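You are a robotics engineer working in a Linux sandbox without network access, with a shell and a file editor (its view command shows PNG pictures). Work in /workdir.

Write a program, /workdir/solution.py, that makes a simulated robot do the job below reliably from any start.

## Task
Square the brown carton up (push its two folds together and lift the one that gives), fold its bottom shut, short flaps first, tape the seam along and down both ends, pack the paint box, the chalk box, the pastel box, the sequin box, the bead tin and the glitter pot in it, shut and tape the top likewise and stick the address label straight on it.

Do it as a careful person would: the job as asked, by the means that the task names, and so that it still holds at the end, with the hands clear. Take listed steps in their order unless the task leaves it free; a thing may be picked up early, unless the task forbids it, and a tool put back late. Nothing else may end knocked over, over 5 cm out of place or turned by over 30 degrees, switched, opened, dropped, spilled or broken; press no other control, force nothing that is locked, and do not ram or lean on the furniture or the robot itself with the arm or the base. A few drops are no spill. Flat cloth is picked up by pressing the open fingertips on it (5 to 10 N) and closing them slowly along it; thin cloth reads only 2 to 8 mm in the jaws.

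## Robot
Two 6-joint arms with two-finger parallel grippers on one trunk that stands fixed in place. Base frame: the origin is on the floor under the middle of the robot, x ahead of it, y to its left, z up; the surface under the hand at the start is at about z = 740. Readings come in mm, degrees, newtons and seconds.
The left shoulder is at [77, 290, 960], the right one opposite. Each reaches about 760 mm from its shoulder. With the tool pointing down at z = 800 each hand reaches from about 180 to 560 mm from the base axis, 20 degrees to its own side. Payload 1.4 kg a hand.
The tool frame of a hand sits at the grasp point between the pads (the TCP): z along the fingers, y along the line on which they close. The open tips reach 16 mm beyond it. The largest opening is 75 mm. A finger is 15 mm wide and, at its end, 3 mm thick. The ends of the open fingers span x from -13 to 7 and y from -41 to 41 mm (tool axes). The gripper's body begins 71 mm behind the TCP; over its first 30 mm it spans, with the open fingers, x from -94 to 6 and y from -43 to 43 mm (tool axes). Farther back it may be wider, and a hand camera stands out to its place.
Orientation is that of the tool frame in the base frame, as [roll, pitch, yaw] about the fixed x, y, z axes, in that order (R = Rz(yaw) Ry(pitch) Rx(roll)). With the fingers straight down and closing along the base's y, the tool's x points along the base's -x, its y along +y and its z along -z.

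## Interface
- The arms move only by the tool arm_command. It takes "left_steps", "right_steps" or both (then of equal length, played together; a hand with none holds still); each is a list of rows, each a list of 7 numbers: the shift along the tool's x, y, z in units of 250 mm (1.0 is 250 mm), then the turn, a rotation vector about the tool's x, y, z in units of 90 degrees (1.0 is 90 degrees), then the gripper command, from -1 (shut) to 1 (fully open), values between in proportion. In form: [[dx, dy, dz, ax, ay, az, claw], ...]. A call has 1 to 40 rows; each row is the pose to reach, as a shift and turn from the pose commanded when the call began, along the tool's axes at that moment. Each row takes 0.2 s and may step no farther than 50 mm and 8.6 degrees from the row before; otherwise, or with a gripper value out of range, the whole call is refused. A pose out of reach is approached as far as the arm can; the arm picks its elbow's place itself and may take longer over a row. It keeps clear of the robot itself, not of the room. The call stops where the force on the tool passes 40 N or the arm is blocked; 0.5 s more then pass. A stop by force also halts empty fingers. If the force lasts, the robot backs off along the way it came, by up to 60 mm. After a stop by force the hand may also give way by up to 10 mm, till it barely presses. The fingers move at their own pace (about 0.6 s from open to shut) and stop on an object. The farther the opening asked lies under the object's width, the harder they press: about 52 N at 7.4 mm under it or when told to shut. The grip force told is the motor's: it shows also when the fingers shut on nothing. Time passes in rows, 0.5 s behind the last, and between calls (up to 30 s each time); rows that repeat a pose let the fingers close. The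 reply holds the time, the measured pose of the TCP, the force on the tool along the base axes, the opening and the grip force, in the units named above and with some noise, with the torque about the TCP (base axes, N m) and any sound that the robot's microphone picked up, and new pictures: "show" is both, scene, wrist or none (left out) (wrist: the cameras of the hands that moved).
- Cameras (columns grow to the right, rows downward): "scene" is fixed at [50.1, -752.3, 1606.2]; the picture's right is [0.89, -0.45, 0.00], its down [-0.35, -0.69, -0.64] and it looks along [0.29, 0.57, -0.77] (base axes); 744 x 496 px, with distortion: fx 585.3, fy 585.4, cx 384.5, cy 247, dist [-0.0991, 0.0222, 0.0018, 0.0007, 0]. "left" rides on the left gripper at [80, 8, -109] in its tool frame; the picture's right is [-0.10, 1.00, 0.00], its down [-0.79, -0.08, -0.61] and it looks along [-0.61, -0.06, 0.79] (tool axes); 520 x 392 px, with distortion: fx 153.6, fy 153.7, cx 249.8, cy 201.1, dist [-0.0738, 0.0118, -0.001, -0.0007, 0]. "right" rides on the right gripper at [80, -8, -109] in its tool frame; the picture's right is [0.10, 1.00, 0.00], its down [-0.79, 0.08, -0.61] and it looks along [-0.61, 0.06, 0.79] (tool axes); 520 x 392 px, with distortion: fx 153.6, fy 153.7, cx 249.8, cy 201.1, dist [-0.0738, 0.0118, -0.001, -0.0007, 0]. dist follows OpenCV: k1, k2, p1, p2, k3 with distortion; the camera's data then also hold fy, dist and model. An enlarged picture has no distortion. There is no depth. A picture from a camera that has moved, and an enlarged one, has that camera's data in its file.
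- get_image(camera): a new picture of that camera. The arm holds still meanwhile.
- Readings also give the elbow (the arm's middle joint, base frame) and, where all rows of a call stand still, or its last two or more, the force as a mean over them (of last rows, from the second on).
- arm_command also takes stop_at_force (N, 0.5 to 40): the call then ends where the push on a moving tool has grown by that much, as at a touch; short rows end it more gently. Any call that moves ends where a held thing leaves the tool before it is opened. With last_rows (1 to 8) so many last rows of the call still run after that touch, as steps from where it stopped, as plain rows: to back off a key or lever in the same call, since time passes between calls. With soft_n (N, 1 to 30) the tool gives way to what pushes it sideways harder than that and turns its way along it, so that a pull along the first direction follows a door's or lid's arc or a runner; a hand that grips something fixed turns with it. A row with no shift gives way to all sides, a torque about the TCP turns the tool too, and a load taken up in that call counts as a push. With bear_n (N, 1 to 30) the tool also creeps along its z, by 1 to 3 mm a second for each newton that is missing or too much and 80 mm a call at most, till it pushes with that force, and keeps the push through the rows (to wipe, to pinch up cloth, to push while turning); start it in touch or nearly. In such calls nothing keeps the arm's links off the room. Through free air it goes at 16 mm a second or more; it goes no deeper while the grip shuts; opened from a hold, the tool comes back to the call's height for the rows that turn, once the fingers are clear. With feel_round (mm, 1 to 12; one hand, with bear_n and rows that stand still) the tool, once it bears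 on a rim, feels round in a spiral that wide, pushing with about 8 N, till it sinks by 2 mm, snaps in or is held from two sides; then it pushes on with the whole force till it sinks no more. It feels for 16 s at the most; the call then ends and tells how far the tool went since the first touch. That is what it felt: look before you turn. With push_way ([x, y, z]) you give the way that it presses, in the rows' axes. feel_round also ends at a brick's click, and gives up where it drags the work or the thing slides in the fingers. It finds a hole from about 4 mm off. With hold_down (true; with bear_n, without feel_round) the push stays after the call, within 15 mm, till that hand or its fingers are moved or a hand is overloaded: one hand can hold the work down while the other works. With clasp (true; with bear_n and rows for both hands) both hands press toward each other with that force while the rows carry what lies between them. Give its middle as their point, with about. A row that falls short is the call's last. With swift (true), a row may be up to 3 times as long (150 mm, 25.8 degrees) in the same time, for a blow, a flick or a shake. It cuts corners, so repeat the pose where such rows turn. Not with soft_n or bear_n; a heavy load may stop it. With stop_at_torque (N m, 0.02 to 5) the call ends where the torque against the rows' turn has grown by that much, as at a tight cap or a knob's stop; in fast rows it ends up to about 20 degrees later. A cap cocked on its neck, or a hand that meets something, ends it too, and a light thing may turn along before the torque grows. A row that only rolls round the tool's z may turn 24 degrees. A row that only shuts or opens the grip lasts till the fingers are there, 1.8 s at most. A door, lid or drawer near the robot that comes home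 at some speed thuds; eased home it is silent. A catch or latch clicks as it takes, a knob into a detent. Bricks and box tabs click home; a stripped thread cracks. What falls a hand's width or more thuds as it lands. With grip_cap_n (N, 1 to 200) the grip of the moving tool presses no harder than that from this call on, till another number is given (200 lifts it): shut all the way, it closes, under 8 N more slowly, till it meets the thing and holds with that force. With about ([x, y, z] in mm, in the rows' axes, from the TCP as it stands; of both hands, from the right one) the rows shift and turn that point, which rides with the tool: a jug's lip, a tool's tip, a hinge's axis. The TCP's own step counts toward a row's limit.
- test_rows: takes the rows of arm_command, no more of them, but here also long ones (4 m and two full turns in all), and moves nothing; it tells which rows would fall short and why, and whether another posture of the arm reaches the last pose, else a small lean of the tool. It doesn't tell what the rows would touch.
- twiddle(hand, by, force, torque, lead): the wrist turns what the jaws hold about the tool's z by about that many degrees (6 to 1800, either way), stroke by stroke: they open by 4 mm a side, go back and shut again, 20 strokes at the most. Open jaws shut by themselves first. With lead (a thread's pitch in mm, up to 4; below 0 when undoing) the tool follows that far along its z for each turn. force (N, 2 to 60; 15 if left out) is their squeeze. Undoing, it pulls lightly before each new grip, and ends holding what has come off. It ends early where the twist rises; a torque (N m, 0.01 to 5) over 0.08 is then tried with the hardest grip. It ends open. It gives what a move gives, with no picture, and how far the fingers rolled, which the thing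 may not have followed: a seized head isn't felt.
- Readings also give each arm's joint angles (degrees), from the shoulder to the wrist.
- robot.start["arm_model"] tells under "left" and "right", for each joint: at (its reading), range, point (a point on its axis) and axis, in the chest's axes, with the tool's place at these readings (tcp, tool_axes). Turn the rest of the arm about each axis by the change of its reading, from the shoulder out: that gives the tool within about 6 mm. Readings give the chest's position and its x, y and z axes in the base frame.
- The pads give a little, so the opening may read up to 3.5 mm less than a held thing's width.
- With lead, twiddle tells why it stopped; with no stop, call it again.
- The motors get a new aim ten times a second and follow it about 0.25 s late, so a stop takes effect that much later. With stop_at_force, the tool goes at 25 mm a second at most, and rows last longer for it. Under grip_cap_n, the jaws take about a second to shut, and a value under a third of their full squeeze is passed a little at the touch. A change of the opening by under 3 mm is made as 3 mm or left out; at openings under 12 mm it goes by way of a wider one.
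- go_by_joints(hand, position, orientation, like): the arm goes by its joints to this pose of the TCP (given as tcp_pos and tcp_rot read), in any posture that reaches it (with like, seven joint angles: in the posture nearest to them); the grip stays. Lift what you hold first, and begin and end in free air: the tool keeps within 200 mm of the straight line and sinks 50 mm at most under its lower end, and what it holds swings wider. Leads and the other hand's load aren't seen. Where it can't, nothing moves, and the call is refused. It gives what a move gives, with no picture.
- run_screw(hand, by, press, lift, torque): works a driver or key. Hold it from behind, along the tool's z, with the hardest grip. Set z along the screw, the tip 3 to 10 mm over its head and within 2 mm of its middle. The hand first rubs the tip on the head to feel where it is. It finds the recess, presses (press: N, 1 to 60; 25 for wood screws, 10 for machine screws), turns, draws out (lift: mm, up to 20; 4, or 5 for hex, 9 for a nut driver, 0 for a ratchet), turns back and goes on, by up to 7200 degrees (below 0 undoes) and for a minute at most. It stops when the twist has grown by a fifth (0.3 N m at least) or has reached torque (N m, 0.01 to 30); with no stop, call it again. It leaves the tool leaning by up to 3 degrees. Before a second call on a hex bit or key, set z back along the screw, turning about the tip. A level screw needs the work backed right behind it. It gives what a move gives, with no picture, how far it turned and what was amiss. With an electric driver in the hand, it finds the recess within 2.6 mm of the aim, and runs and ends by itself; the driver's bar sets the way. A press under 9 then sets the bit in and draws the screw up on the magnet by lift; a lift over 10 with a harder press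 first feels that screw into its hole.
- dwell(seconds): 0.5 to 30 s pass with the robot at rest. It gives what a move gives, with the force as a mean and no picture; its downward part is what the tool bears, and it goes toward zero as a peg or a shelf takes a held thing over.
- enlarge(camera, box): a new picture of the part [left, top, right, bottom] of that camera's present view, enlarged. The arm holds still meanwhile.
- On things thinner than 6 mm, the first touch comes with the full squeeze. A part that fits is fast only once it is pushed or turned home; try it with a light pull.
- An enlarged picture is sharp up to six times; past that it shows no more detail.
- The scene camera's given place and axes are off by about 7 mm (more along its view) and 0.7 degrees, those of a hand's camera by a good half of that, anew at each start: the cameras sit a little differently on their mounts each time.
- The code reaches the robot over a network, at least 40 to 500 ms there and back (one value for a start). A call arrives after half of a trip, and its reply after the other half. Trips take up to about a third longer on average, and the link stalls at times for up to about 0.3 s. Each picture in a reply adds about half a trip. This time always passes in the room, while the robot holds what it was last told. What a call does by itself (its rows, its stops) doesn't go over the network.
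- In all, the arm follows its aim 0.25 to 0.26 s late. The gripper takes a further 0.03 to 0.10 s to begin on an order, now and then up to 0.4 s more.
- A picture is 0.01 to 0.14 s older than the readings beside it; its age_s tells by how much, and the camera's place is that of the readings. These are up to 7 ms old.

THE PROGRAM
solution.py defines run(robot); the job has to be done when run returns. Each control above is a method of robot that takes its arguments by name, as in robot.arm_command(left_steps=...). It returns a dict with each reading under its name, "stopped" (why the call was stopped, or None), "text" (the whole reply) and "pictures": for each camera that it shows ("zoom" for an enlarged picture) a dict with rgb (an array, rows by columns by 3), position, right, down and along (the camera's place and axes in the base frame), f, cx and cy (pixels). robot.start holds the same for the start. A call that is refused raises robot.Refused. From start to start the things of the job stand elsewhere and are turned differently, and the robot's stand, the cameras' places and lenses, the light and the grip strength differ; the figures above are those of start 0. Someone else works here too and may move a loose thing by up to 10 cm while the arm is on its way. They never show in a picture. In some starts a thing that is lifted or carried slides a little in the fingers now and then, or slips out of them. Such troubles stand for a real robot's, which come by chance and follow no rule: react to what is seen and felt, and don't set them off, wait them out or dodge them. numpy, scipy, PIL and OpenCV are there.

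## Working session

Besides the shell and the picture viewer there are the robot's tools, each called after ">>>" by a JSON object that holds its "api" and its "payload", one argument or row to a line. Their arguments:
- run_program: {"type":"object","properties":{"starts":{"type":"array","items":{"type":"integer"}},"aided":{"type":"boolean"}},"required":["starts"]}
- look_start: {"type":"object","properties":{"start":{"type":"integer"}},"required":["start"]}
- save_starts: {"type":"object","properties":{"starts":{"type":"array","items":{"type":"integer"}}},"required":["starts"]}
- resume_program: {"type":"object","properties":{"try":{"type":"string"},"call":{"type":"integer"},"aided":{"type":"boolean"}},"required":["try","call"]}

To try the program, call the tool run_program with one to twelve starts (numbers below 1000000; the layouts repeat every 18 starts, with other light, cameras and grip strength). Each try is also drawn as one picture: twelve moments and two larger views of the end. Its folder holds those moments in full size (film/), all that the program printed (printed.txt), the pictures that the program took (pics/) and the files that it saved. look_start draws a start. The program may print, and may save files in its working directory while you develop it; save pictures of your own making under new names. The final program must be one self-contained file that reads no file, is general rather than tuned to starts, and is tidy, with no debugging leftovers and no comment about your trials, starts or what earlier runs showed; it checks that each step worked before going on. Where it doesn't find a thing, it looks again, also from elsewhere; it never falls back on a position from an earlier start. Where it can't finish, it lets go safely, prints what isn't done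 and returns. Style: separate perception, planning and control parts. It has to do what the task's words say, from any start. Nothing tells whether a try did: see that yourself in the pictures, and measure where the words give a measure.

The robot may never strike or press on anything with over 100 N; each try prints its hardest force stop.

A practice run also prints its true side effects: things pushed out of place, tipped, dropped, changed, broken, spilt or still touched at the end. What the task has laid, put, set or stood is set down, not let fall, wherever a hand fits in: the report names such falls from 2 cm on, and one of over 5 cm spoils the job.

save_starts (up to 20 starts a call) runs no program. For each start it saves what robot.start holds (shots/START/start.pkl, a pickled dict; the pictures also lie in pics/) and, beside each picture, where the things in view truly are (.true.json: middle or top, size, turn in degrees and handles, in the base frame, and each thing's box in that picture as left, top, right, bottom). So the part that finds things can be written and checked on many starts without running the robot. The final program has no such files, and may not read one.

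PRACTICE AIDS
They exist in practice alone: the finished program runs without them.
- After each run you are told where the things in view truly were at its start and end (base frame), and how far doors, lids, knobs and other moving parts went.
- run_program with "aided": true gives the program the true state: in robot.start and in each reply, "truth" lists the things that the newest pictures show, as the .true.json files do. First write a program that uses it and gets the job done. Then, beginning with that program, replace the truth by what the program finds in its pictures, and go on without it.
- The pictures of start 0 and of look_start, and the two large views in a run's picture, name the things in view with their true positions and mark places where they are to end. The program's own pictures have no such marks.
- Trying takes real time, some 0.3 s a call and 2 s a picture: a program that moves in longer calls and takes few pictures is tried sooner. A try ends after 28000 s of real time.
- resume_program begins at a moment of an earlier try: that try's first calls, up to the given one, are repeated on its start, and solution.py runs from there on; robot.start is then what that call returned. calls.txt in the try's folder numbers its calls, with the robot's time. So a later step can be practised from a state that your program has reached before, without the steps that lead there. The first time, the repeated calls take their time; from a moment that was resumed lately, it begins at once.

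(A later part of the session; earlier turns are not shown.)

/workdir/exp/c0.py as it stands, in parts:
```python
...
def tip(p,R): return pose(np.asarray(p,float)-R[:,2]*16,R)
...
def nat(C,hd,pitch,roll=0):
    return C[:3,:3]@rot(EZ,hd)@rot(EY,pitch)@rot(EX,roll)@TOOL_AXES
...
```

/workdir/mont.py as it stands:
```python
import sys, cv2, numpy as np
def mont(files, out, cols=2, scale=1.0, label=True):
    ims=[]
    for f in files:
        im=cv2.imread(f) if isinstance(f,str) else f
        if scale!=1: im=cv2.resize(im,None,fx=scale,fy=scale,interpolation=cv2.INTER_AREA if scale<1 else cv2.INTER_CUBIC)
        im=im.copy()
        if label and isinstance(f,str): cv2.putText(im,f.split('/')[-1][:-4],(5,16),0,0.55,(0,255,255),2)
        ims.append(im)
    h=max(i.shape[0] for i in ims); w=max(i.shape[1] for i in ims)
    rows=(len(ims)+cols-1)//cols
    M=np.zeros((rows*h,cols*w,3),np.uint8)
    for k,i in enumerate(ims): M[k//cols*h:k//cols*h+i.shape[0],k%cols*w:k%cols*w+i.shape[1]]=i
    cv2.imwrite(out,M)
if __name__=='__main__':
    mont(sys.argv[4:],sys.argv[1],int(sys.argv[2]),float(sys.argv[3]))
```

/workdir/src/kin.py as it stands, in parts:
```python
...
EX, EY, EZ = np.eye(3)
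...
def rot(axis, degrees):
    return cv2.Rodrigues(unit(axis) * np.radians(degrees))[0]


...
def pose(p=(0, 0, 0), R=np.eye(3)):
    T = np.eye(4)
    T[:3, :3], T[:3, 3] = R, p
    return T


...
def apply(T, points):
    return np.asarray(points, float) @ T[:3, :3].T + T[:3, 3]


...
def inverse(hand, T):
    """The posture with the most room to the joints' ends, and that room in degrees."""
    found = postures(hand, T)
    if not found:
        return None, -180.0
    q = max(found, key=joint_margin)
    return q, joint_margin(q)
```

```bash
cd /workdir && cat exp/g0.py exp/c0.py exp/e19.py exp/e18.py exp/cal4.py src/cam0.py
```

```text
def grasp(beta,X=-192,Z=0):
    b=np.radians(beta); return pose((X,32.5,Z),aim(vec(np.sin(b),0,-np.cos(b)),vec(-np.cos(b),0,-np.sin(b))))
def gun(p,t,al):
    a=np.radians(al); X=-np.cos(a)*t-np.sin(a)*EZ; Z=np.cross(EZ,t)
    return pose(p,np.column_stack([X,np.cross(Z,X),Z]))
def tell2(rig,cam='scene',keys=('gun','tape')):
    t={k['name']:k for k in rig.robot.get_image(camera=cam)['truth']}
    for n,k in t.items():
        if any(w in n for w in keys): say('   T',{a:b for a,b in k.items() if a not in('box',)})
    return t
def held(P,H,F=(0,0,0),at=(0,0,0),w=4.3):
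    T=P@H; F=np.asarray(F,float); W=vec(0,0,w)
    return T,np.r_[F+W,(np.cross(apply(P,at)-T[:3,3],F)+np.cross(apply(P,(-110,42,-4))-T[:3,3],W))/1000]
def where(rig,H,t=None):
    P=rig.read['right']@inv(H); s='   roller %s'%P[:3,3]
    t=tell2(rig,keys=('tape s','strip','piece')) if t is None else t
    g=t.get('red tape gun'); say(s,'alpha %.0f'%np.degrees(np.arctan2(-P[2,0],P[2,1])),'centre err',g and inv(P)[:3,:3]@(vec(*g['centre'])-apply(P,(-141.5,50.5,0))), 'handle',g and 'handles' in g and apply(inv(P),g['handles'][0]),[n for n in t if 'tape' in n and 'gun' not in n and 'measure' not in n],'carton',t.get('brown carton',{}).get('centre'))
def gtruth(rig):
    for cam in ('scene','left','right'):
        t={k['name']:k for k in rig.robot.get_image(camera=cam)['truth']}
        g=t.get('red tape gun')
        if g and 'handles' in g: return g,t
    return None,t
def fitgun(g,P0):
    def res(x):
        P=pose(P0[:3,3]+x[:3],from_rotvec(x[3:])@P0[:3,:3])
        return np.r_[apply(P,(-141.5,50.5,0))-g['centre'],apply(P,(-235,32.5,0))-g['handles'][0],2*(np.degrees(np.arccos(P[2,2]))-g['tilt']),2*wrap(heading(P[:2,0])-g['yaw'])*np.hypot(*P[:2,0]),0.05*x[3:]]
    x=least_squares(res,np.zeros(6)).x
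    return pose(P0[:3,3]+x[:3],from_rotvec(x[3:])@P0[:3,:3])
def where(rig,H):
    P0=rig.read['right']@inv(H); g,t=gtruth(rig)
    if g is None: say('   no gun truth'); return H
    P=fitgun(g,P0)
    say('   roller',P[:3,3],'alpha %.0f'%np.degrees(np.arctan2(-P[2,0],P[2,1])),'tilt',g['tilt'],'vs read',P[:3,3]-P0[:3,3],[n for n in t if 'tape' in n and 'gun' not in n and 'measure' not in n],'carton',t.get('brown carton',{}).get('centre'))
    return inv(P)@rig.read['right']
def regauge(rig):
    for h in SIDE: rig.aimed[h]=TRUNK@rig.aimed[h]; rig.read[h]=TRUNK@rig.read[h]
class Taper:
    def __init__(s,rig,S,H,top): s.rig,s.S,s.H,s.top=rig,S,H,top; s.extra=np.zeros(3)
    def now(s): return apply(inv(s.S),(s.rig.read['right']@inv(s.H))[:3,3])
    def go(s,y,z,al=88,press=(0,0),tries=3,tol=4,gain=0.6,**kw):
        rig,S=s.rig,s.S; R=S[:3,:3]; n=vec(0,*press); Pj=np.eye(3)-(np.outer(n,n)/(n@n) if n.any() else 0)
        s.extra=Pj@s.extra
        for k in range(tries):
            rig.move(right=held(gun(apply(S,(0,y,z)),R[:,1],al),s.H,F=R@(n+s.extra),w=3.7),step=8,turn=3,hold=1,**kw)
            e=Pj@(vec(0,y,z)-s.now()); J=jacobian('right',rig.q['right']); arm=((rig.read['right']@inv(s.H))[:3,3]-rig.read['right'][:3,3])/1000
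            Jt=(J[:,:3]+np.cross(J[:,3:],arm))@R; K=np.linalg.inv(Jt.T@(Jt/STIFFNESS[:,None])+np.eye(3)*2e-3)/1000
            print('  go',(y,z,al),'at',s.now().round(),'extra',s.extra,'F',R.T@rig.force['right'],[l for l in rig.reply['text'].split('\n') if l.startswith(('heard','stopped'))],file=_logf)
            s.extra=s.extra+gain*Pj@K@e; s.extra*=min(1,7/max(np.linalg.norm(s.extra),1e-9))
            if np.linalg.norm(e)<tol: break
def flaps(rig,cams=('scene',)):
    t={}
    for cam in cams: t.update({k['name']:k for k in rig.robot.get_image(camera=cam)['truth']})
    ab=lambda n:''.join(w[0] for w in n.split()[2:4]) or 'C'
    say('   TRUTH',' '.join('%s:%s'%(ab(n), round(k['now']) if 'now' in k else (k.get('centre'),k['yaw'],k.get('tilt'))) for n,k in sorted(t.items()) if 'carton' in n and 'inside' not in n))
    return t
def tip(p,R): return pose(np.asarray(p,float)-R[:,2]*16,R)
def clasp_hand(h,C,pitch,off,gam=35,half=121.7,sg=-1):
    s=SIDE[h]; d=rot(EY,pitch)@EX; n=-s*EY; g=np.radians(gam)
    return C@tip(-n*(half+off),aim(np.cos(g)*n+np.sin(g)*d,sg*d))
def nat(C,hd,pitch,roll=0):
    return C[:3,:3]@rot(EZ,hd)@rot(EY,pitch)@rot(EX,roll)@TOOL_AXES
def clasp_path(C,off,f,gam,spin,lift=0.0):
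    return {h:(clasp_hand(h,C,spin,off,gam),-SIDE[h]*C[:3,1]*f+EZ*lift) for h in SIDE}
def cat(ws): return {h:[w[h] for w in ws] for h in SIDE}
def roll_hand(h,C,spin,off,fw=0.22,dn=0.22,half=121.7):
    s=SIDE[h]; n=-s*EY; z=vec(fw,-s*np.sqrt(1-fw*fw-dn*dn),-dn)
    R=from_rotvec(np.degrees(np.arcsin(np.hypot(fw,dn)))*unit(np.cross(n,z)))@aim(n,rot(EY,spin)@-EX)
    return C@tip(-n*(half+off),R)
def roll_path(C,off,f,spin,lift=0.0,**k):
    return {h:(roll_hand(h,C,spin,off,**k),-SIDE[h]*C[:3,1]*f+EZ*lift) for h in SIDE}
def brief(rig,s,F):
    t={}
    for cam in('scene','left','right'): t.update({k['name']:k for k in rig.robot.get_image(camera=cam)['truth']})
    o=[]
    for h in SIDE:
        w=t.get('brown carton %s wall'%h); o+=[h[0],w and apply(inv(F),w['centre']).round(),'tip',apply(inv(F)@rig.read[h],(0,0,16)).round(),'F',rig.force[h][1]]
    k=t.get('brown carton',{}); print(s,*o,k.get('tilt'),k.get('yaw'),t.get('brown carton left wall',{}).get('now'),file=_logf,flush=True)
def roll_best(h,C,spin,off):
    fws=np.arange(-0.1,0.5,0.01); T=np.array([roll_hand(h,C,spin,off,fw=f) for f in fws]); q,m=inverse_many(h,T)
    return T[np.argmax(np.minimum(m,10)-0.1*abs(q[:,3])-20*abs(fws))]
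def roll_path(C,off,f,spin,lift=0.0):
    return {h:(roll_best(h,C,spin,off),-SIDE[h]*C[:3,1]*f+EZ*lift) for h in SIDE}
def quiet():
    global say
    s0=say; say=lambda *a:s0(*a) if '!!' in a[0] or 'STOP' in a[0] or 'TRUTH' in a[0] else None
    return s0
ALL=('scene','left','right')
def short(S,h,th,r=None,off=4,load=1,hz=183.5):
    s=SIDE[h]; t=np.radians(th); r=r or np.interp(th,[0,90,140],[68,60,58]); d=vec(0,-s*np.sin(t),np.cos(t)); n=vec(0,s*np.cos(t),np.sin(t))
    p=np.radians(np.interp(th,[0,90,150],[20,48,72])); z=unit(vec(np.interp(th,[0,90,150],[0.42,0.35,0.25]),-s*np.cos(p),-np.sin(p)))
    F=load*(200+1.6*th)/r*np.clip(th/15,0,1)
    return S@tip(vec(0,s*122,hz)+d*r+n*off,aim(z,vec(-0.4,s*np.sin(p),-np.cos(p)))),-S[:3,:3]@n*F
def long_(S,h,th,off=4,load=1,hz=187.5):
    s=SIDE[h]; t=np.radians(th); r=66; d=vec(s*np.sin(t),0,np.cos(t)); n=vec(-s*np.cos(t),0,np.sin(t))
    if h=='right': R=nat(np.eye(4),35,np.interp(th,[0,90],[58,50])); off+=20*np.tan(np.radians(max(0,28-th)))
    else: R=nat(np.eye(4),-50,np.interp(th,[0,90],[25,45]))
    F=load*(280+2.2*th)/r*np.clip(th/15,0,1)
    return S@tip(vec(-s*86,s*np.clip(th,0,70)*0.75,hz)+d*r+n*off,R),-S[:3,:3]@n*F
def long_(S,h,th,off=4,load=1,hz=187.5,r=64):
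    s=SIDE[h]; t=np.radians(th); d=vec(s*np.sin(t),0,np.cos(t)); n=vec(-s*np.cos(t),0,np.sin(t))
    R=nat(np.eye(4),*({'left':(-24,15,-7),'right':(86,45,57)} if hz>150 else {'left':(-29,35,7),'right':(98,42,45)})[h])
    F=load*(260+1.5*th)/r*np.clip(th/15,0,1)
    return S@tip(vec(-s*86,0,hz)+d*r+n*off,R),-S[:3,:3]@n*F
def standing(rig,old=None):
    t=flaps(rig,ALL); a,b=t.get('brown carton left wall'),t.get('brown carton right wall')
    if not(a and b) or a['centre'][2]<770: return old
    a,b=vec(*a['centre']),vec(*b['centre'])
    return pose((*(a+b)[:2]/2,740),rot(EZ,heading(a-b)-90))
FLIP=pose(R=rot(EZ,180))
def seam_hold(S,th,y=90,r=70,hz=187.5,F=None,pitch=68):
    t=np.radians(th); R=nat(S,-85,np.interp(th,[45,90],[48,pitch]))
    f=2*(260+1.5*th)/r*np.sin(t) if F is None else F
    return tip(apply(S,(0,y,hz+r*np.cos(t)+5*np.sin(t))),R),-EZ*f
def seam_open(th,r=70): return float(np.clip((2*(86-r*np.sin(np.radians(th)))+2*np.cos(np.radians(th))*3)/37.5-1,-1,1))
def tip_stiffness(h,q):
    J=jacobian(h,q); z=forward(h,q)[:3,2]*0.014
    Jt=J[:,:3]+np.cross(J[:,3:],z)
    return np.linalg.inv(Jt.T@(Jt/STIFFNESS[:,None])+np.eye(3)*1e-3)/1000
def follow(rig,paths,extra,gain=0.6,limit=8,**kw):
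    """one call per waypoint; extra force integrates the tip error"""
    for k in range(len(next(iter(paths.values())))):
        rig.move(**{h:(p[k][0],p[k][1]+extra.get(h,0)) for h,p in paths.items()},**kw)
        for h in extra:
            e=apply(paths[h][k][0],(0,0,14))-apply(rig.read[h],(0,0,14))
            extra[h]=extra[h]+gain*tip_stiffness(h,rig.q[h])@e
            extra[h]*=min(1,limit/np.linalg.norm(extra[h]))
            print('   f',h[0],'err',e.round(),'extra',extra[h],file=_logf)
def long_(S,h,th,off=4,load=1,hz=187.5,r=62,y=-75):
    s=SIDE[h]; t=np.radians(th); d=vec(s*np.sin(t),0,np.cos(t)); n=vec(-s*np.cos(t),0,np.sin(t))
    R=nat(np.eye(4),*{'left':(-36,22,10),'right':(68,57,25)}[h])
    if h=='right': off+=np.interp(th,[0,25],[6,0])
    F=load*(260+1.5*th)/r*np.clip(th/15,0,1)
    return S@tip(vec(-s*86,y,hz)+d*r+n*off,R),-S[:3,:3]@n*F
def experiment(robot):
    rig=Rig(robot); regauge(rig); S=rig.memo['S']; top=189.5; H=where(rig,rig.memo['H']); quiet()
    rig.move(left=[seam_hold(S,t,F=0) for t in (80,60)],claw=seam_open(60),step=8)
    rig.move(left=shifted(seam_hold(S,45,F=0)[0],(0,0,15)),claw=1); S=standing(rig,S)
    rig.move(left=[shifted(seam_hold(S,45,F=0,y=10)[0],(0,0,15)),seam_hold(S,45,F=0,y=10)])
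    for th in (55,70,90): rig.move(left=[seam_hold(S,t,y=10) for t in (th-8,th)],step=6,claw=seam_open(th),hold=1)
    rig.move(left=seam_hold(S,90,F=22,y=10),hold=2); S=standing(rig,S)
    tp=Taper(rig,S,H,top); see=lambda p:(flaps(rig,ALL),rig.look('scene',at=apply(S,p),size=280))
    tp.go(-145,135); tp.go(-134,135,press=(4,0))
    for z in (150,165,180): tp.go(-134,z,press=(4,0))
    see((0,-120,160))
    tp.go(-134,top+16,press=(1.5,0)); see((0,-120,160))
    tp.go(-120,top+18); tp.go(-102,top+16); see((0,-110,170))
    tp.go(-102,top+12,press=(0,-5))
    for y in (-88,-75): tp.go(y,top+12,press=(0,-5))
    see((0,-100,170)); rig.memo.update(S=S,H=H,extra=tp.extra)
def experiment(robot):
    rig=Rig(robot); S=pose((374.4,-81,740),rot(EZ,-11))
    both=lambda f,ths,**k:{h:[f(S,h,t,**k) for t in ths] for h in SIDE}
    up=lambda h:shifted(long_(S,h,0,off=25)[0],(0,0,45))
    s0=quiet()
    rig.move(**{h:[shifted(between(rig.aimed[h],up(h),0.5),(0,SIDE[h]*30,25)),up(h)] for h in SIDE})
    rig.move(**both(long_,[0],off=15),step=10)
    rig.move(**both(long_,range(0,16,5)),step=10,hold=1); flaps(rig,ALL)
    ex={'right':np.zeros(3)}
    for ths in ((15,25,35,45),(55,65,75,83,90)):
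        follow(rig,dict(right=[long_(S,'right',t) for t in ths],left=[long_(S,'left',15,load=np.cos(np.radians(t))) for t in ths]),ex,step=6,gain=0.4); flaps(rig,ALL)
    rig.move(right=(rig.aimed['right'],rig.push['right'][:3]+vec(-2,0,-6)),hold=1); flaps(rig,ALL)
    ex={'left':np.zeros(3)}
    for ths in ((15,25,35,45),(55,65,75,83,90)):
        follow(rig,dict(left=[long_(S,'left',t) for t in ths]),ex,step=6,gain=0.4); flaps(rig,ALL)
    rig.look('scene',at=apply(S,(0,0,150)),size=500)
    rig.move(**both(long_,range(80,20,-10),load=0),step=15); flaps(rig,ALL)
    rig.move(**{h:shifted(rig.aimed[h],(0,SIDE[h]*120,40)) for h in SIDE}); S=standing(rig,S)
    G=pose((446,-473,769),rot(EZ,23))@pose((141.5,-50.5,0)); H=grasp(20,-195,-2)@FLIP
    rig.jump('right',shifted(G@H,(0,0,130)))
    rig.move(left=shifted(seam_hold(S,45,F=0)[0],(0,0,25)),claw=1)
    globals()['say']=s0
    rig.move(left=seam_hold(S,45,F=0),step=10)
    for th in (55,70,90):
        rig.move(left=[seam_hold(S,t) for t in (th-8,th)],step=6,claw=seam_open(th),hold=1); flaps(rig,ALL)
    rig.move(left=seam_hold(S,90,F=22),hold=2); S=standing(rig,S); rig.memo['S']=S
    rig.look('scene',at=apply(S,(0,0,150)),size=500); rig.look('left')
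    quiet()
    rig.move(right=shifted(G@H,(0,0,45)),claw=0.3)
    rig.move(right=G@H,step=10,hold=2)
    rig.grip('right',0)
    rig.move(right=held(shifted(G,(0,0,120)),H,w=3.7),step=10,hold=2)
    t=S[:3,1]; P=gun(apply(S,(0,-175,140)),t,88)
    P0=shifted(G,(0,0,120))
    rig.move(right=[held(shifted(between(P0@H,P@H,s),(0,0,60*np.sin(np.pi*s)))@inv(H),H,w=3.7) for s in np.arange(1,11)/10],step=20,turn=5,hold=2); globals()['say']=s0; rig.memo['H']=where(rig,H)
    rig.look('scene',at=apply(P,(-60,0,0)),size=500); rig.look('right'); rig.look('left')
SCENE=dict(position=[-28.8,-765.7,1527.5],right=[0.6766,-0.7364,0],along=[0.5484,0.5038,-0.6674],f=627.3,cx=384.5,cy=247)
def dev_calibration(rig):
    rig.model['left'].offset=vec(0.19,0.0,0.1,1.5,-0.03,0.36); rig.model['left'].mount=pose((0,1.8,2),from_rotvec((0.25,0,-0.03)))
    rig.model['right'].offset=vec(-0.44,-0.45,1.1,0.5,-0.65,-1.4); rig.model['right'].mount=pose((0.6,-2.7,-3.6),from_rotvec((0.2,-0.33,-0.3)))
DOWN=aim(-EZ,-EX)
def truth(rig,name=None):
    t={k['name']:k for k in rig.robot.get_image(camera='scene')['truth']}
    return t if name is None else t.get(name)
def tell(rig,cam='scene'):
    t={k['name']:k for k in rig.robot.get_image(camera=cam)['truth']}
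    ab=lambda n:''.join(w[0] for w in n.split()[2:4]) or 'C'
    say('   TRUTH',' '.join('%s:%s'%(ab(n), round(k['now']) if 'now' in k else (k.get('centre'),k['yaw'],k.get('tilt'))) for n,k in sorted(t.items()) if ('carton' in n or 'gun' in n) and 'inside' not in n))
    return t

class View:
    """A picture with its camera."""

    def __init__(self, picture, T=None):
        self.rgb = np.asarray(picture['rgb'], np.uint8)
        self.K = np.array([[picture['f'], 0, picture['cx']], [0, picture.get('fy', picture['f']), picture['cy']], [0, 0, 1.0]])
        self.T = pose(picture['position'], aim(picture['along'], picture['right'])) if T is None else T
        if picture.get('dist') is not None:
            self.rgb = cv2.undistort(self.rgb, self.K, np.asarray(picture['dist'], float))
        self.size = self.rgb.shape[1::-1]

    def project(self, points):
        c = apply(inv(self.T), points)
        z = np.where(c[..., 2:] > 1, c[..., 2:], np.nan)
        return c[..., :2] / z * self.K[[0, 1], [0, 1]] + self.K[:2, 2]

    def rays(self, pixels):
        xy = (np.asarray(pixels, float) - self.K[:2, 2]) / self.K[[0, 1], [0, 1]]
        return np.concatenate([xy, np.ones_like(xy[..., :1])], -1) @ self.T[:3, :3].T

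    def on_plane(self, pixels, plane):
        d, o = self.rays(pixels), self.T[:3, 3]
        return o + d * (np.dot(plane[:3, 3] - o, plane[:3, 2]) / (d @ plane[:3, 2]))[..., None]

    def flatten(self, plane, lo, hi, step=1.0, image=None):
        x, y = np.meshgrid(np.arange(lo[0], hi[0], step), np.arange(lo[1], hi[1], step))
        uv = np.nan_to_num(self.project(apply(plane, np.stack([x, y, 0 * x], -1))), nan=-9).astype(np.float32)
        return cv2.remap(self.rgb if image is None else image, uv, None, cv2.INTER_LINEAR)

def level(z):
    return pose((0, 0, z))
```

```bash
cd /workdir && cat b show tools.py; cat exp/e4.py exp/e5.py exp/e6.py exp/e14.py exp/e16.py
```

```text
#!/bin/bash
cd /workdir; ./build.sh src/kin.py src/vik.py src/body.py src/cam0.py src/ctl0.py src/dev.py exp/cal4.py "$@"; [ -n "$R" ] && python3 embed.py $R; python3 dry.py > tmp/dry.out 2>&1; n=$(wc -l < tmp/dry.out); if [ $n -gt 10 ]; then head -4 tmp/dry.out | cut -c1-200; echo "... $n lines"; tail -4 tmp/dry.out | cut -c1-200; else cut -c1-200 tmp/dry.out; fi; date
#!/bin/bash
cd /workdir; d=$(ls -d runs/* | tail -1); rm -f tmp/a.png; date; grep -v '^jump' $d/dev.txt | sed "s/; the commanded pose now lies on the row's line, as far along as the tool got//; s/the force on the tool changed by as much as was asked/touch/" | cut -c1-${W:-220} | grep -v "${V:-^$}" | tail -${N:-60}; ls $d/v*.png >/dev/null 2>&1 && python3 mont.py tmp/a.png ${1:-3} ${2:-0.7} $(ls $d/v*.png)
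import json, glob, pickle, sys
exec(open('/workdir/src/kin.py').read())
exec(open('/workdir/src/cam0.py').read())
from mont import mont
np.set_printoptions(precision=2,suppress=True,linewidth=170)
def pic(f):
    f=f[:-4] if f.endswith('.png') else f
    p=json.load(open(f+'.json')); p['rgb']=cv2.imread(f+'.png')[:,:,::-1].copy(); return p
def view(f): return View(pic(f))
def save(n,rgb): cv2.imwrite(n,rgb[:,:,::-1] if rgb.ndim==3 else rgb)
def last(): return sorted(glob.glob('/workdir/runs/*'))[-1]
def tcp(r,h): return pose(r[h+'_tcp_pos'],Rotation.from_euler('xyz',r[h+'_tcp_rot'],degrees=True).as_matrix())
def dview(f):
    f=f[:-4] if f.endswith('.png') else f
    T,K,read=pickle.load(open(f+'.pkl','rb'))[:3]
    v=View(dict(rgb=cv2.imread(f+'.png')[:,:,::-1].copy(),f=K[0,0],cx=K[0,2],cy=K[1,2]),T); v.read=read; return v
def grid(im,lo,step,every=20):
    im=np.ascontiguousarray(im)
    for a in (0,1):
        n=im.shape[1-a]
        for v in range(int(np.ceil(lo[a]/every))*every,int(lo[a]+n*step),every):
            k=int((v-lo[a])/step); o=im.copy()
            cv2.line(o,(k,0) if a==0 else (0,k),(k,im.shape[0]) if a==0 else (im.shape[1],k),(255,255,0) if v else (255,0,0),1)
            im=cv2.addWeighted(im,.7,o,.3,0)
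            cv2.putText(im,str(v),(k+1,10) if a==0 else (0,k-1),0,0.33,(0,255,255),1)
    return im
exec(open('/workdir/src/vik.py').read())
exec(open('/workdir/src/body.py').read())
def experiment(robot):
    rig=Rig(robot)
    C=pose((441,-61,740),rot(EZ,-110+90))   # x: tube axis to the top flaps, y: to the left
    a,u=C[:3,0],C[:3,1]
    def hand(h,y,z,tilt,x=0):
        s=SIDE[h]; R=aim(-EZ*np.cos(np.radians(tilt))-s*u*np.sin(np.radians(tilt))+a*(0.45 if s>0 else 0.1),-a)
        return pose(apply(C,(x,y,z))-R[:,2]*16,R)
    tip=lambda h:apply(inv(C)@rig.read[h],(0,0,16))
    rig.jump('left',hand('left',150,120,35)); rig.jump('right',hand('right',-315,120,35))
    rig.move(left=hand('left',140,20,35),right=hand('right',-310,25,35),claw=-1)
    rig.move(left=(hand('left',135,0,35),-EZ*3),right=(hand('right',-305,0,35),-EZ*2),step=8,hold=1)
    rig.move(left=(hand('left',124,0,35),-EZ*3-u*3),right=(hand('right',-294,3,35),u*3),step=5,hold=1)
    say(tip('left'),tip('right'))
    yl=tip('left')[1]; yr=tip('right')[1]
    rig.move(left=(hand('left',yl,0,35),-EZ*3-u*6),right=(hand('right',yr+2,40,35),u*6+EZ*1),step=8,hold=1)
    tell(rig)
    for F in [15,20,25,30,34,37]:
        d=unit(u*410-EZ*38)
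        rig.move(left=(hand('left',yl,0,35),-EZ*3-d*F),right=(hand('right',yr+2,40,35),d*F+EZ*1),step=8,hold=2)
        say(F,tip('left'),tip('right')); t=tell(rig)
        if t['brown carton back wall']['now']<174 or rig.reply['stopped']: break
    rig.look('scene',at=apply(C,(0,-80,60)),size=700); rig.look('left'); rig.look('right')
    for th in [20,30,45,60,75,90,105,115]:
        t=np.radians(th); r=168; F=min(F,F*0.2/np.sin(t)+2)
        p=vec(0,-120-r*np.cos(t),r*np.sin(t)); d=C[:3,:3]@unit(vec(0,120,0)-p)
        rig.move(left=(hand('left',yl,0,35),-EZ*3-u*F),right=(hand('right',p[1]+yl-124-2,p[2]-5,35+th*0.2),d*F),step=8,hold=2)
        tell(rig)
        if th in(45,115): rig.look('scene',at=apply(C,(0,-80,60)),size=700)
    rig.move(right=shifted(rig.aimed['right'],-u*90+EZ*30),left=rig.aimed['left'],step=10)
    tell(rig)
    rig.move(right=shifted(rig.aimed['right'],-u*90+EZ*30),left=shifted(rig.aimed['left'],u*30+EZ*100),step=10)
    tell(rig);rig.look('scene',at=apply(C,(0,-80,60)),size=700)
def experiment(robot):
    rig=Rig(robot)
    C=pose((398,-90,740),rot(EZ,-105+90))   # x: tube axis to the top flaps, y: to the left
    a,u=C[:3,0],C[:3,1]
    def hand(h,y,z,tilt,x=0):
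        s=SIDE[h]; R=aim(-EZ*np.cos(np.radians(tilt))-s*u*np.sin(np.radians(tilt))+a*(0.45 if s>0 else 0.1),-a)
        return pose(apply(C,(x,y,z))-R[:,2]*16,R)
    def wall(th,r=155,off=4):
        t=np.radians(th); return hand('right',-120-r*np.cos(t)-off*np.sin(t),r*np.sin(t)-off*np.cos(t),np.interp(th,[50,90,130,170],[65,55,35,10]))
    for top in [140,152,165]:
        rig.move(left=hand('left',140,40,55),right=shifted(wall(45),(0,0,40)))
        rig.move(left=hand('left',124,4,55),right=wall(45),step=10)
        rig.move(right=[wall(t) for t in range(50,126,5)],step=10); tell(rig)
        rig.move(left=hand('left',200,10,55),right=wall(130),step=10);rig.move(left=hand('left',330,130,30))
        rig.move(right=[wall(t) for t in range(130,top+1,2)],step=10,hold=3); tell(rig)
        if top==152: rig.look('scene',at=apply(C,(0,0,60)),size=700)
        rig.move(right=[wall(t) for t in range(top,44,-5)],step=10); t=tell(rig)
        robot.dwell(seconds=10); t=tell(rig)
        c=t.get('brown carton')
        if c: C=pose((*c['centre'][:2],740),rot(EZ,c['yaw']+90)); a,u=C[:3,0],C[:3,1]
    rig.move(right=shifted(rig.aimed['right'],(0,-50,100)))
    robot.dwell(seconds=30); tell(rig);rig.look('scene',at=apply(C,(0,0,60)),size=700)
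def experiment(robot):
    rig=Rig(robot)
    G=pose((446,-473,769),rot(EZ,23))@pose((141.5,-50.5,0)); H=grasp(40,-195,-2)
    back=pose((0,0,-90))
    rig.jump('right',shifted(G@H,(0,0,130)))
    rig.look('right',at=apply(G,(-140,50,0)),size=500)
    rig.move(right=shifted(G@H,(0,0,45)),claw=0.3)
    rig.move(right=G@H,step=10,hold=2)
    rig.grip('right',0); tell2(rig)
    rig.look('scene',at=apply(G,(-140,50,0)),size=500); rig.look('right')
    W=vec(0,0,4)
    rig.move(right=(shifted(G@H,(0,0,80)),W),step=10,hold=3); tell2(rig)
    say('expected centre',apply(rig.read['right']@inv(H),(-141.5,50.5,0)))
    rig.look('scene',at=apply(G,(-140,50,80)),size=500); rig.look('right')
    robot.dwell(seconds=10); tell2(rig)
    t=-rot(EZ,15)@EX; c=vec(410,-160,762)
    P=gun(c-t*60+EZ*60,t,55)
    rig.move(right=[(between(rig.aimed['right'],P@H,0.5),W),(P@H,W)],step=20,turn=5,hold=2); tell2(rig)
    say('expected centre',apply(rig.read['right']@inv(H),(-141.5,50.5,0)))
    rig.look('scene',at=apply(P,(-140,50,0)),size=600); rig.look('right')
    L,m=look_pose('left',vec(420,130,900),apply(P,(-60,30,0))); say(m)
    rig.jump('left',L); rig.look('left',at=apply(P,(-60,30,0)),size=350)
def experiment(robot):
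    global say
    rig=Rig(robot); F=6; s0=say; say=lambda *a:s0(*a) if '!!' in a[0] or 'STOP' in a[0] else None
    c=truth(rig,'brown carton'); a0=-35
    C=pose((*c['centre'][:2],830),rot(EZ,c['yaw']+90))
    for h in SIDE: rig.jump(h,roll_best(h,shifted(C,(0,0,80)),a0,60))
    rig.move(**roll_path(C,25,0,a0),step=15,claw=-1); rig.move(**roll_path(C,2,F,a0),step=5,hold=2)
    D=lambda z:pose((370,-85,z),rot(EZ,-11))
    brief(rig,0,C)
    rig.move(**cat([roll_path(shifted(C,(0,0,20)),2,F,a0,.6),roll_path(D(915),2,F,a0,.6)]),step=10); brief(rig,0,D(915))
    for s in range(15,91,15):
        rig.move(**cat([roll_path(D(915),2,F,a0+k,.6) for k in (s-10,s-5,s)]),turn=4); brief(rig,s,D(915)@pose(R=rot(EY,s)))
    rig.move(**roll_path(D(873),2,F,a0+90),step=5,hold=1); brief(rig,90,D(873))
    rig.move(**roll_path(D(873),40,0,a0+90),step=8); brief(rig,90,D(873))
    rig.look('scene',at=vec(370,-85,870),size=600)
def experiment(robot):
    rig=Rig(robot); S=pose((372.5,-84.5,740),rot(EZ,-11))
    both=lambda f,ths,**k:{h:[f(S,h,t,**k) for t in ths] for h in SIDE}
    rig.move(**both(short,range(0,51,10),load=0),step=15)
    rig.move(**both(short,range(55,121,5)),step=10,hold=1); flaps(rig,ALL)
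    for top in (135,150,160):
        rig.move(**both(short,range(top-10,top+1,5)),step=10,hold=1); flaps(rig,ALL)
    rig.look('scene',at=apply(S,(0,0,150)),size=500)
    rig.move(**both(short,range(150,50,-10),load=0),step=15); flaps(rig,ALL)
    rig.move(**{h:shifted(short(S,h,40)[0],(0,SIDE[h]*20,50)) for h in SIDE})
    up=lambda h:shifted(long_(S,h,0,off=25)[0],(0,0,45))
    rig.move(**{h:up(h) for h in SIDE})
    rig.move(**both(long_,[0],off=15),step=10); flaps(rig,ALL)
    for top in (20,50,90):
        rig.move(**both(long_,range({20:0,50:25,90:55}[top],top+1,5)),step=10,hold=1); flaps(rig,ALL)
        rig.look('scene',at=apply(S,(0,0,150)),size=500)
    rig.move(**both(long_,range(80,20,-10),load=0),step=15); flaps(rig,ALL)
    rig.move(**{h:shifted(rig.aimed[h],(0,SIDE[h]*90,40)) for h in SIDE}); flaps(rig,ALL)
    rig.look('scene',at=apply(S,(0,0,150)),size=500); rig.look('left',at=apply(S,(0,0,180)),size=400)
```

View /workdir/tmp/sheet.png

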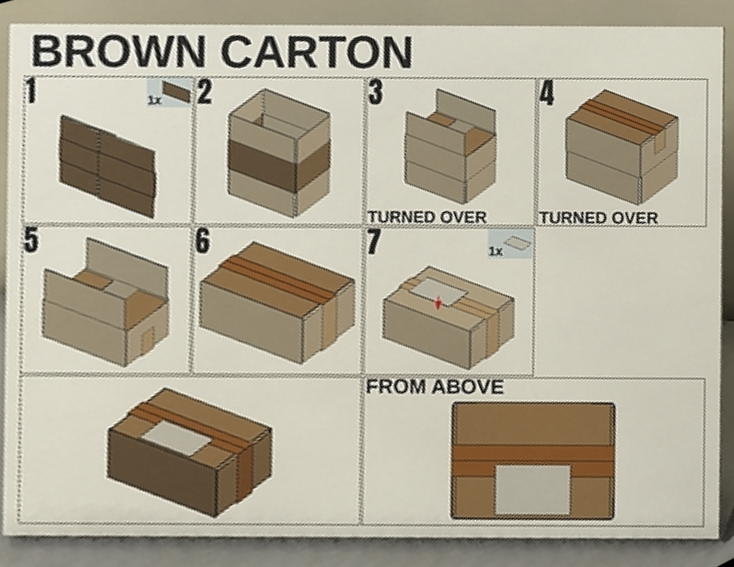

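```bash
cd /workdir && cat > tmp/k9.py <<'E'
from tools import *
exec(open('exp/c0.py').read())
S=pose((401,-92,740),rot(EZ,-15))
for y in (10,30,50):
  for hd in (-85,-70,-55):
    print(y,hd,[round(inverse('left',tip(apply(S,(0,y,192)),nat(S,hd,p)))[1]) for p in (30,40,50,60,68)])
E
./py tmp/k9.py; ls runs | tail -5; ls runs/038*
```

```text
10 -85 [36, 45, 34, 20, 3]
10 -70 [48, 55, 48, 31, 15]
10 -55 [63, 67, 57, 38, 21]
30 -85 [34, 44, 33, 21, 9]
30 -70 [46, 53, 48, 32, 18]
30 -55 [61, 65, 57, 39, 23]
50 -85 [33, 43, 33, 21, 11]
50 -70 [44, 52, 47, 32, 20]
50 -55 [58, 63, 57, 40, 25]
037_start4
038_start4
039_start4
040_start4
041_start4
calls.txt
dev.txt
film
film.png
log.pkl
pics
printed.txt
solution.py
states.pkl
v01_scene.pkl
v01_scene.png
v02_scene.pkl
v02_scene.png
v03_scene.pkl
v03_scene.png
v04_scene.pkl
v04_scene.png
v05_scene.pkl
v05_scene.png
v06_scene.pkl
v06_scene.png
```

```bash
cd /workdir && sed -i 's/F=None,pitch=68/F=None,pitch=60/' exp/c0.py && sed -i "s/    rig.move(left=\[seam_hold(S,t,F=0) for t in (80,60)\]/    rig.move(left=[seam_hold(S,t,F=0,pitch=66) for t in (80,60)]/" exp/e19.py && R=37: ./b exp/g0.py exp/c0.py exp/e19.py
```

```text
resume 037_start4 249
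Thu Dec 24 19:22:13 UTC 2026
```

>>> {"api": "resume_program", "payload": {
  "try": "037_start4",
  "call": 249,
  "aided": true
}}

```text
start 4: the program ran to its end; ended at 356 s after 49 calls; force stops 0; side effects: order carton back bottom is still touched; order carton front bottom is still touched; order gun is still touched; picture: runs/042_start4/film.png
truly, at the start (base frame, mm): brown carton middle [441.0, -61.0, 742.0], turned -110.0 degrees; paint box middle [465.0, 187.0, 754.0], turned 158.0 degrees; brown carton inside top [400.0, -45.0, 828.0], turned -110.0 degrees; chalk box middle [345.0, 187.0, 751.0], turned -102.0 degrees; pastel box middle [447.0, 299.0, 750.0], turned -51.0 degrees; sequin box middle [589.0, 113.0, 752.0], turned 129.0 degrees; bead tin middle [569.0, 216.0, 752.0], turned -116.0 degrees; glitter pot middle [677.0, 190.0, 756.0], turned 167.0 degrees; address label middle [681.0, -525.0, 815.0], turned -95.0 degrees; wooden gift tray middle [350.0, 480.0, 755.0], turned -90.0 degrees; round tape measure middle [394.0, 658.0, 752.0], turned 90.0 degrees; brown carton back bottom flap middle [294.0, -187.0, 752.0], turned to 0.0 degrees (shut 90.0, open 0.0); ribbon roll middle [220.0, 658.0, 753.0], turned 90.0 degrees; needle case middle [451.0, 658.0, 763.0], turned 90.0 degrees; brown carton right bottom flap middle [285.0, -221.0, 745.0], turned to -0.0 degrees (shut 90.0, open 0.0); brown carton back wall middle [382.0, -220.0, 752.0], turned to 178.0 degrees (shut 90.0, open 0.0)
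truly, at the end (base frame, mm): brown carton middle [322.0, -74.0, 876.0], turned -105.0 degrees; paint box middle [477.0, 213.0, 754.0], turned 146.0 degrees; brown carton inside top [406.0, -97.0, 921.0], turned -105.0 degrees; chalk box middle [345.0, 187.0, 751.0], turned -102.0 degrees; pastel box middle [448.0, 300.0, 750.0], turned -50.0 degrees; address label middle [681.0, -525.0, 815.0], turned -95.0 degrees; brown carton front bottom flap middle [364.0, -85.0, 927.0], turned to 90.3 degrees (shut 90.0, open 0.0); brown carton left bottom flap middle [424.0, -23.0, 920.0], turned to 93.7 degrees (shut 90.0, open 0.0); brown carton back bottom flap middle [446.0, -114.0, 927.0], turned to 90.4 degrees (shut 90.0, open 0.0); red tape gun middle [375.0, -214.0, 1083.0], turned -106.0 degrees; brown carton right bottom flap middle [386.0, -176.0, 920.0], turned to 93.6 degrees (shut 90.0, open 0.0); brown carton left wall middle [437.0, 18.0, 876.0], turned to 87.9 degrees (shut 90.0, open 0.0); brown carton back wall middle [488.0, -125.0, 876.0], turned to 92.1 degrees (shut 90.0, open 0.0); brown carton right wall middle [373.0, -217.0, 876.0], turned to 87.9 degrees (shut 90.0, open 0.0); brown carton front top flap middle [321.0, -74.0, 783.0], turned to -0.7 degrees (shut 90.0, open 0.0); brown carton left top flap middle [437.0, 17.0, 786.0], turned to 1.0 degrees (shut 90.0, open 0.0)
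truly, parts that move: brown carton back bottom flap turns from 90 (shut) to 0 (open) degrees: 0 at the start, 0 to 90.6 on the way, 90.4 at the end; brown carton right bottom flap turns from 90 (shut) to 0 (open) degrees: -0 at the start, -0 to 96.2 on the way, 93.6 at the end; brown carton back wall turns from 90 (shut) to 0 (open) degrees: 178 at the start, 91.1 to 178 on the way, 92.1 at the end; brown carton left bottom flap turns from 90 (shut) to 0 (open) degrees: 93.8 at the start, 93.7 to 93.8 on the way, 93.7 at the end; brown carton left wall turns from 90 (shut) to 0 (open) degrees: 88.9 at the start, 87.9 to 88.9 on the way, 87.9 at the end; brown carton front bottom flap turns from 90 (shut) to 0 (open) degrees: 90.4 at the start, 53.5 to 90.4 on the way, 90.3 at the end; brown carton left top flap turns from 90 (shut) to 0 (open) degrees: 1 at the start, 1 to 1 on the way, 1 at the end; brown carton front top flap turns from 90 (shut) to 0 (open) degrees: 0.5 at the start, -0.7 to 0.5 on the way, -0.7 at the end
```

```bash
cd /workdir && ./show 2 1.0
```

```text
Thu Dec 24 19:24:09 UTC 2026
   roller [ 364.4 -263.9  891.6] alpha 87 tilt 91 vs read [-9.5 -0.5 -1.4] [] carton [318.0, -68.0, 876.0]
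   TRUTH C:([320.0, -74.0, 876.0], -105.0, 90) bb:54 bw:92 fb:54 ft:0 lb:94 lt:1 lw:88 rb:94 rw:88
   TRUTH C:([321.0, -74.0, 876.0], -105.0, 90) bb:90 bw:92 fb:90 ft:0 lb:94 lt:1 lw:88 rb:94 rw:88
  go (-145, 135, 88) at [  -3. -145.  133.] extra [0. 0. 0.] F [ 0.3 -0.6 -4.7] []
  go (-134, 135, 88) at [  -1. -133.  132.] extra [0.1 0.  0.1] F [ 1.1 -5.6 -3.5] ['heard: rip']
  go (-134, 150, 88) at [  -2. -133.  148.] extra [0.1 0.  0.3] F [-0.8 -3.9 -5.7] []
  go (-134, 165, 88) at [  -1. -132.  163.] extra [0.1 0.  0.5] F [-1.7 -4.3 -6.5] ['heard: rip']
  go (-134, 180, 88) at [   1. -132.  179.] extra [0.1 0.  0.6] F [-0.4 -4.3 -6.1] ['heard: rip']
   TRUTH C:([322.0, -74.0, 876.0], -105.0, 90) bb:90 bw:92 fb:90 ft:-1 lb:94 lt:1 lw:88 rb:94 rw:88
  go (-134, 205.5, 88) at [   6. -113.  214.] extra [-0.   0.   0.7] F [-0.1 -0.1 -4.5] ['heard: rip']
  go (-134, 205.5, 88) at [   2. -113.  211.] extra [-0.1  0.   0.2] F [ 0.2  1.9 -0.8] []
  go (-134, 205.5, 88) at [   1. -113.  209.] extra [ 0.   0.  -0.3] F [ 0.5 -0.1 -2.7] []
   TRUTH C:([322.0, -74.0, 876.0], -105.0, 90) bb:90 bt:3 bw:92 fb:90 ft:-1 lb:94 lw:88 rb:94 rw:88
  go (-120, 207.5, 88) at [  -4. -122.  200.] extra [ 0.2  0.  -0.7] F [ 0.5 -1.3 -4.9] []
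  go (-120, 207.5, 88) at [  -2. -120.  204.] extra [ 0.1 -0.1 -0.1] F [ 0.7  0.9 -2.8] []
  go (-102, 205.5, 88) at [  -2. -105.  203.] extra [ 0.1 -0.1  0.2] F [ 0.7 -0.8 -4.8] []
  go (-102, 205.5, 88) at [  -1. -102.  205.] extra [ 0.2 -0.1  0.3] F [ 0.1 -1.5 -6.4] []
   TRUTH C:([322.0, -74.0, 876.0], -105.0, 90) bb:90 bw:92 fb:90 ft:-1 lb:94 lw:88 rb:94 rw:88
  go (-102, 201.5, 88) at [  -4. -105.  198.] extra [ 0.2 -0.1  0. ] F [ 0.4 -0.4  2.3] []
  go (-102, 201.5, 88) at [  -3. -105.  199.] extra [0.6 0.  0. ] F [-0.1 -0.3  1.1] []
  go (-102, 201.5, 88) at [  -2. -105.  199.] extra [0.9 0.2 0. ] F [-0.8  0.5  1.2] []
  go (-88, 201.5, 88) at [  1. -93. 199.] extra [1.1 0.3 0. ] F [-0.4 -1.9 -0.6] ['heard: rip']
  go (-88, 201.5, 88) at [  2. -92. 199.] extra [1.  0.5 0. ] F [-0.4 -1.6 -1.5] []
  go (-88, 201.5, 88) at [  1. -89. 199.] extra [0.9 0.6 0. ] F [-0.  -2.6 -1.3] []
  go (-75, 201.5, 88) at [  0. -74. 199.] extra [0.8 0.7 0. ] F [ 0.8 -1.3 -1.5] ['heard: rip']
   TRUTH C:([322.0, -74.0, 876.0], -105.0, 90) bb:90 bt:3 bw:92 fb:90 ft:-1 lb:94 lw:88 rb:94 rw:88
```

View /workdir/tmp/a.png

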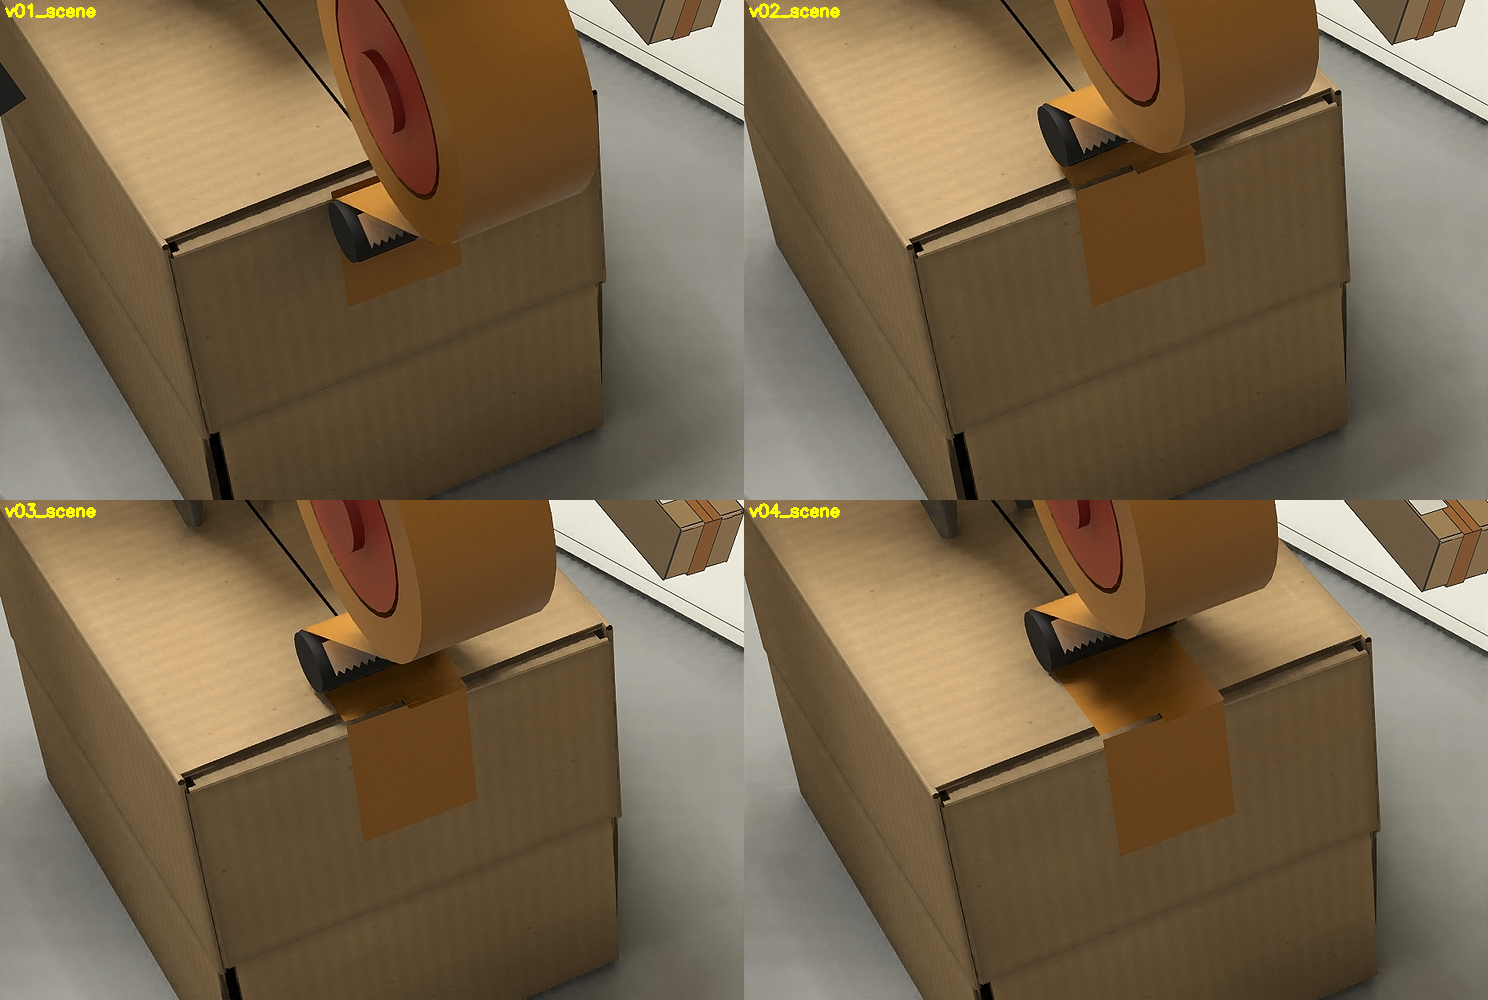

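```bash
cd /workdir; cat src/body.py src/vik.py opt.py
```

```text
def hand_balls(opening):
    """The gripper as balls (x, y, z, radius) in the tool frame; the two fingertips come first."""
    half = opening / 2
    finger = [(0.5, 1.5, 11, 5), (-5, 3, -2, 10), (-7, 6, -20, 14), (-28, 6, -23, 13), (-12, 8, -45, 19), (-45, 8, -42, 16),
              (-72, 8, -54, 13), (-45, 8, -62, 18), (-87, 8, -64, 11)]
    balls = [(x, s * (half + y), z, r) for x, y, z, r in finger for s in (1, -1)]
    balls += [(x, y, -86, 17) for x in (-79, -44, -9) for y in (-28, 0, 28)]
    balls += [(-44, 0, z, 32) for z in (-112, -140, -168)] + [(85, 0, -122, 23), (48, 0, -122, 11), (18, 0, -122, 11)]
    return np.array(balls, float)


def arm_balls(hand, T, opening=0.0):
    """Gripper, wrist and forearm as balls in the base frame for a stack of poses, and the room left to the joints' ends."""
    q, room = inverse_many(hand, T)
    balls = hand_balls(opening)
    centres = T[..., None, :3, 3] + np.einsum('...ij,kj->...ki', T[..., :3, :3], balls[:, :3])
    a, upper, pitch = np.radians([-SIDE[hand] * q[..., 0], q[..., 1], q[..., 1] + q[..., 2] + q[..., 3] - 90])
    out = np.stack([np.cos(a), np.sin(a), 0 * a], -1)
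    elbow = vec(60, 300 * SIDE[hand], 960) + out * (20 + UPPER_ARM * np.sin(upper))[..., None] + EZ * (UPPER_ARM * np.cos(upper))[..., None]
    wrist = T[..., :3, 3] - T[..., :3, :3] @ vec(44, 0, 166.3) - WRIST * (out * np.cos(pitch)[..., None] - EZ * np.sin(pitch)[..., None])
    fore = np.stack([wrist + (elbow - wrist) * s for s in (0, 0.25, 0.5, 0.75, 1)], -2)
    return np.concatenate([centres, fore], -2), np.r_[balls[:, 3], [45] * 5], room


def box_distance(points, frame, half):
    """Signed distance from a box, given by the pose of its middle and its half sizes."""
    d = np.abs((points - frame[:3, 3]) @ frame[:3, :3]) - half
    return np.linalg.norm(np.maximum(d, 0), axis=-1) + np.minimum(d.max(-1), 0)


def ball_distance(a, ra, b, rb):
    return (np.linalg.norm(a[..., :, None, :] - b[..., None, :, :], axis=-1) - ra[:, None] - rb).min((-1, -2))

def inverse_many(hand, T):
    """Joint angles for a stack of poses (arm pointing at its wrist), and the room left to the joints' ends."""
    s = SIDE[hand]
    R = T[..., :3, :3] @ TOOL_AXES.T
    w = T[..., :3, 3] - R @ HAND - vec(60, 300 * s, 960)
    azimuth = np.arctan2(w[..., 1], w[..., 0])
    c, n = np.cos(azimuth)[..., None], np.sin(azimuth)[..., None]
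    ahead, across = c * R[..., 0, :] + n * R[..., 1, :], c * R[..., 1, :] - n * R[..., 0, :]
    pitch = np.arctan2(-R[..., 2, 0], ahead[..., 0])
    x = np.hypot(w[..., 0], w[..., 1]) - 20 - WRIST * np.cos(pitch)
    z = w[..., 2] + WRIST * np.sin(pitch)
    fore = np.linalg.norm(FOREARM)
    cos_bend = (x * x + z * z - UPPER_ARM ** 2 - fore ** 2) / (2 * UPPER_ARM * fore)
    bend = np.arccos(np.clip(cos_bend, -1, 1))
    q2 = np.arctan2(x, z) - np.arctan2(fore * np.sin(bend), UPPER_ARM + fore * np.cos(bend))
    q3 = bend + np.arctan2(FOREARM[2], FOREARM[0])
    q = np.degrees(np.stack([-s * azimuth, q2, q3, pitch - q2 - q3 + np.pi / 2, np.pi / 2 + s * np.arcsin(np.clip(across[..., 0], -1, 1)),
                             -s * np.arctan2(-across[..., 2], across[..., 1])], -1))
    q[..., 3] = wrap(q[..., 3])
    room = np.minimum(q - JOINT_RANGE[:, 0], JOINT_RANGE[:, 1] - q).min(-1)
    return q, np.where(cos_bend > 1, -20 * (cos_bend - 1) - 5, np.minimum(room, np.degrees(bend) / 2))
from tools import *
exec(open('exp/c0.py').read())
from scipy.optimize import differential_evolution
def ori(hd,pitch,roll):
    a=np.stack(np.broadcast_arrays(hd,pitch,roll),-1); sh=a.shape[:-1]
    return (Rotation.from_euler('ZYX',a.reshape(-1,3),degrees=True).as_matrix()@TOOL_AXES).reshape(*sh,3,3)
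def poses(S,p,R):
    T=np.zeros(R.shape[:-2]+(4,4)); T[...,:3,:3]=R; T[...,:3,3]=p-16*R[...,2]; T[...,3,3]=1
    return S@T
def carton_boxes(S,hz,sl,sr,ln,lf):
    B=[(S@pose((0,0,hz/2)),vec(85,120,hz/2))]
    for s,a in((1,sl),(-1,sr)):
        if a<85: B.append((S@pose((0,s*120,hz-4),rot(EX,s*a))@pose((0,0,42.5)),vec(82,1.75,42.5)))
    for s,a in((-1,ln),(1,lf)): B.append((S@pose((s*85,0,hz),rot(EY,-s*a))@pose((0,0,42.5)),vec(1.75,117,42.5)))
    return B
def de(cost,bounds,seed=0,it=150):
    r=differential_evolution(lambda x:cost(x.T),bounds,vectorized=True,updating='deferred',maxiter=it,popsize=12,seed=seed,tol=1e-4,polish=False)
    return r.x,r.fun
```

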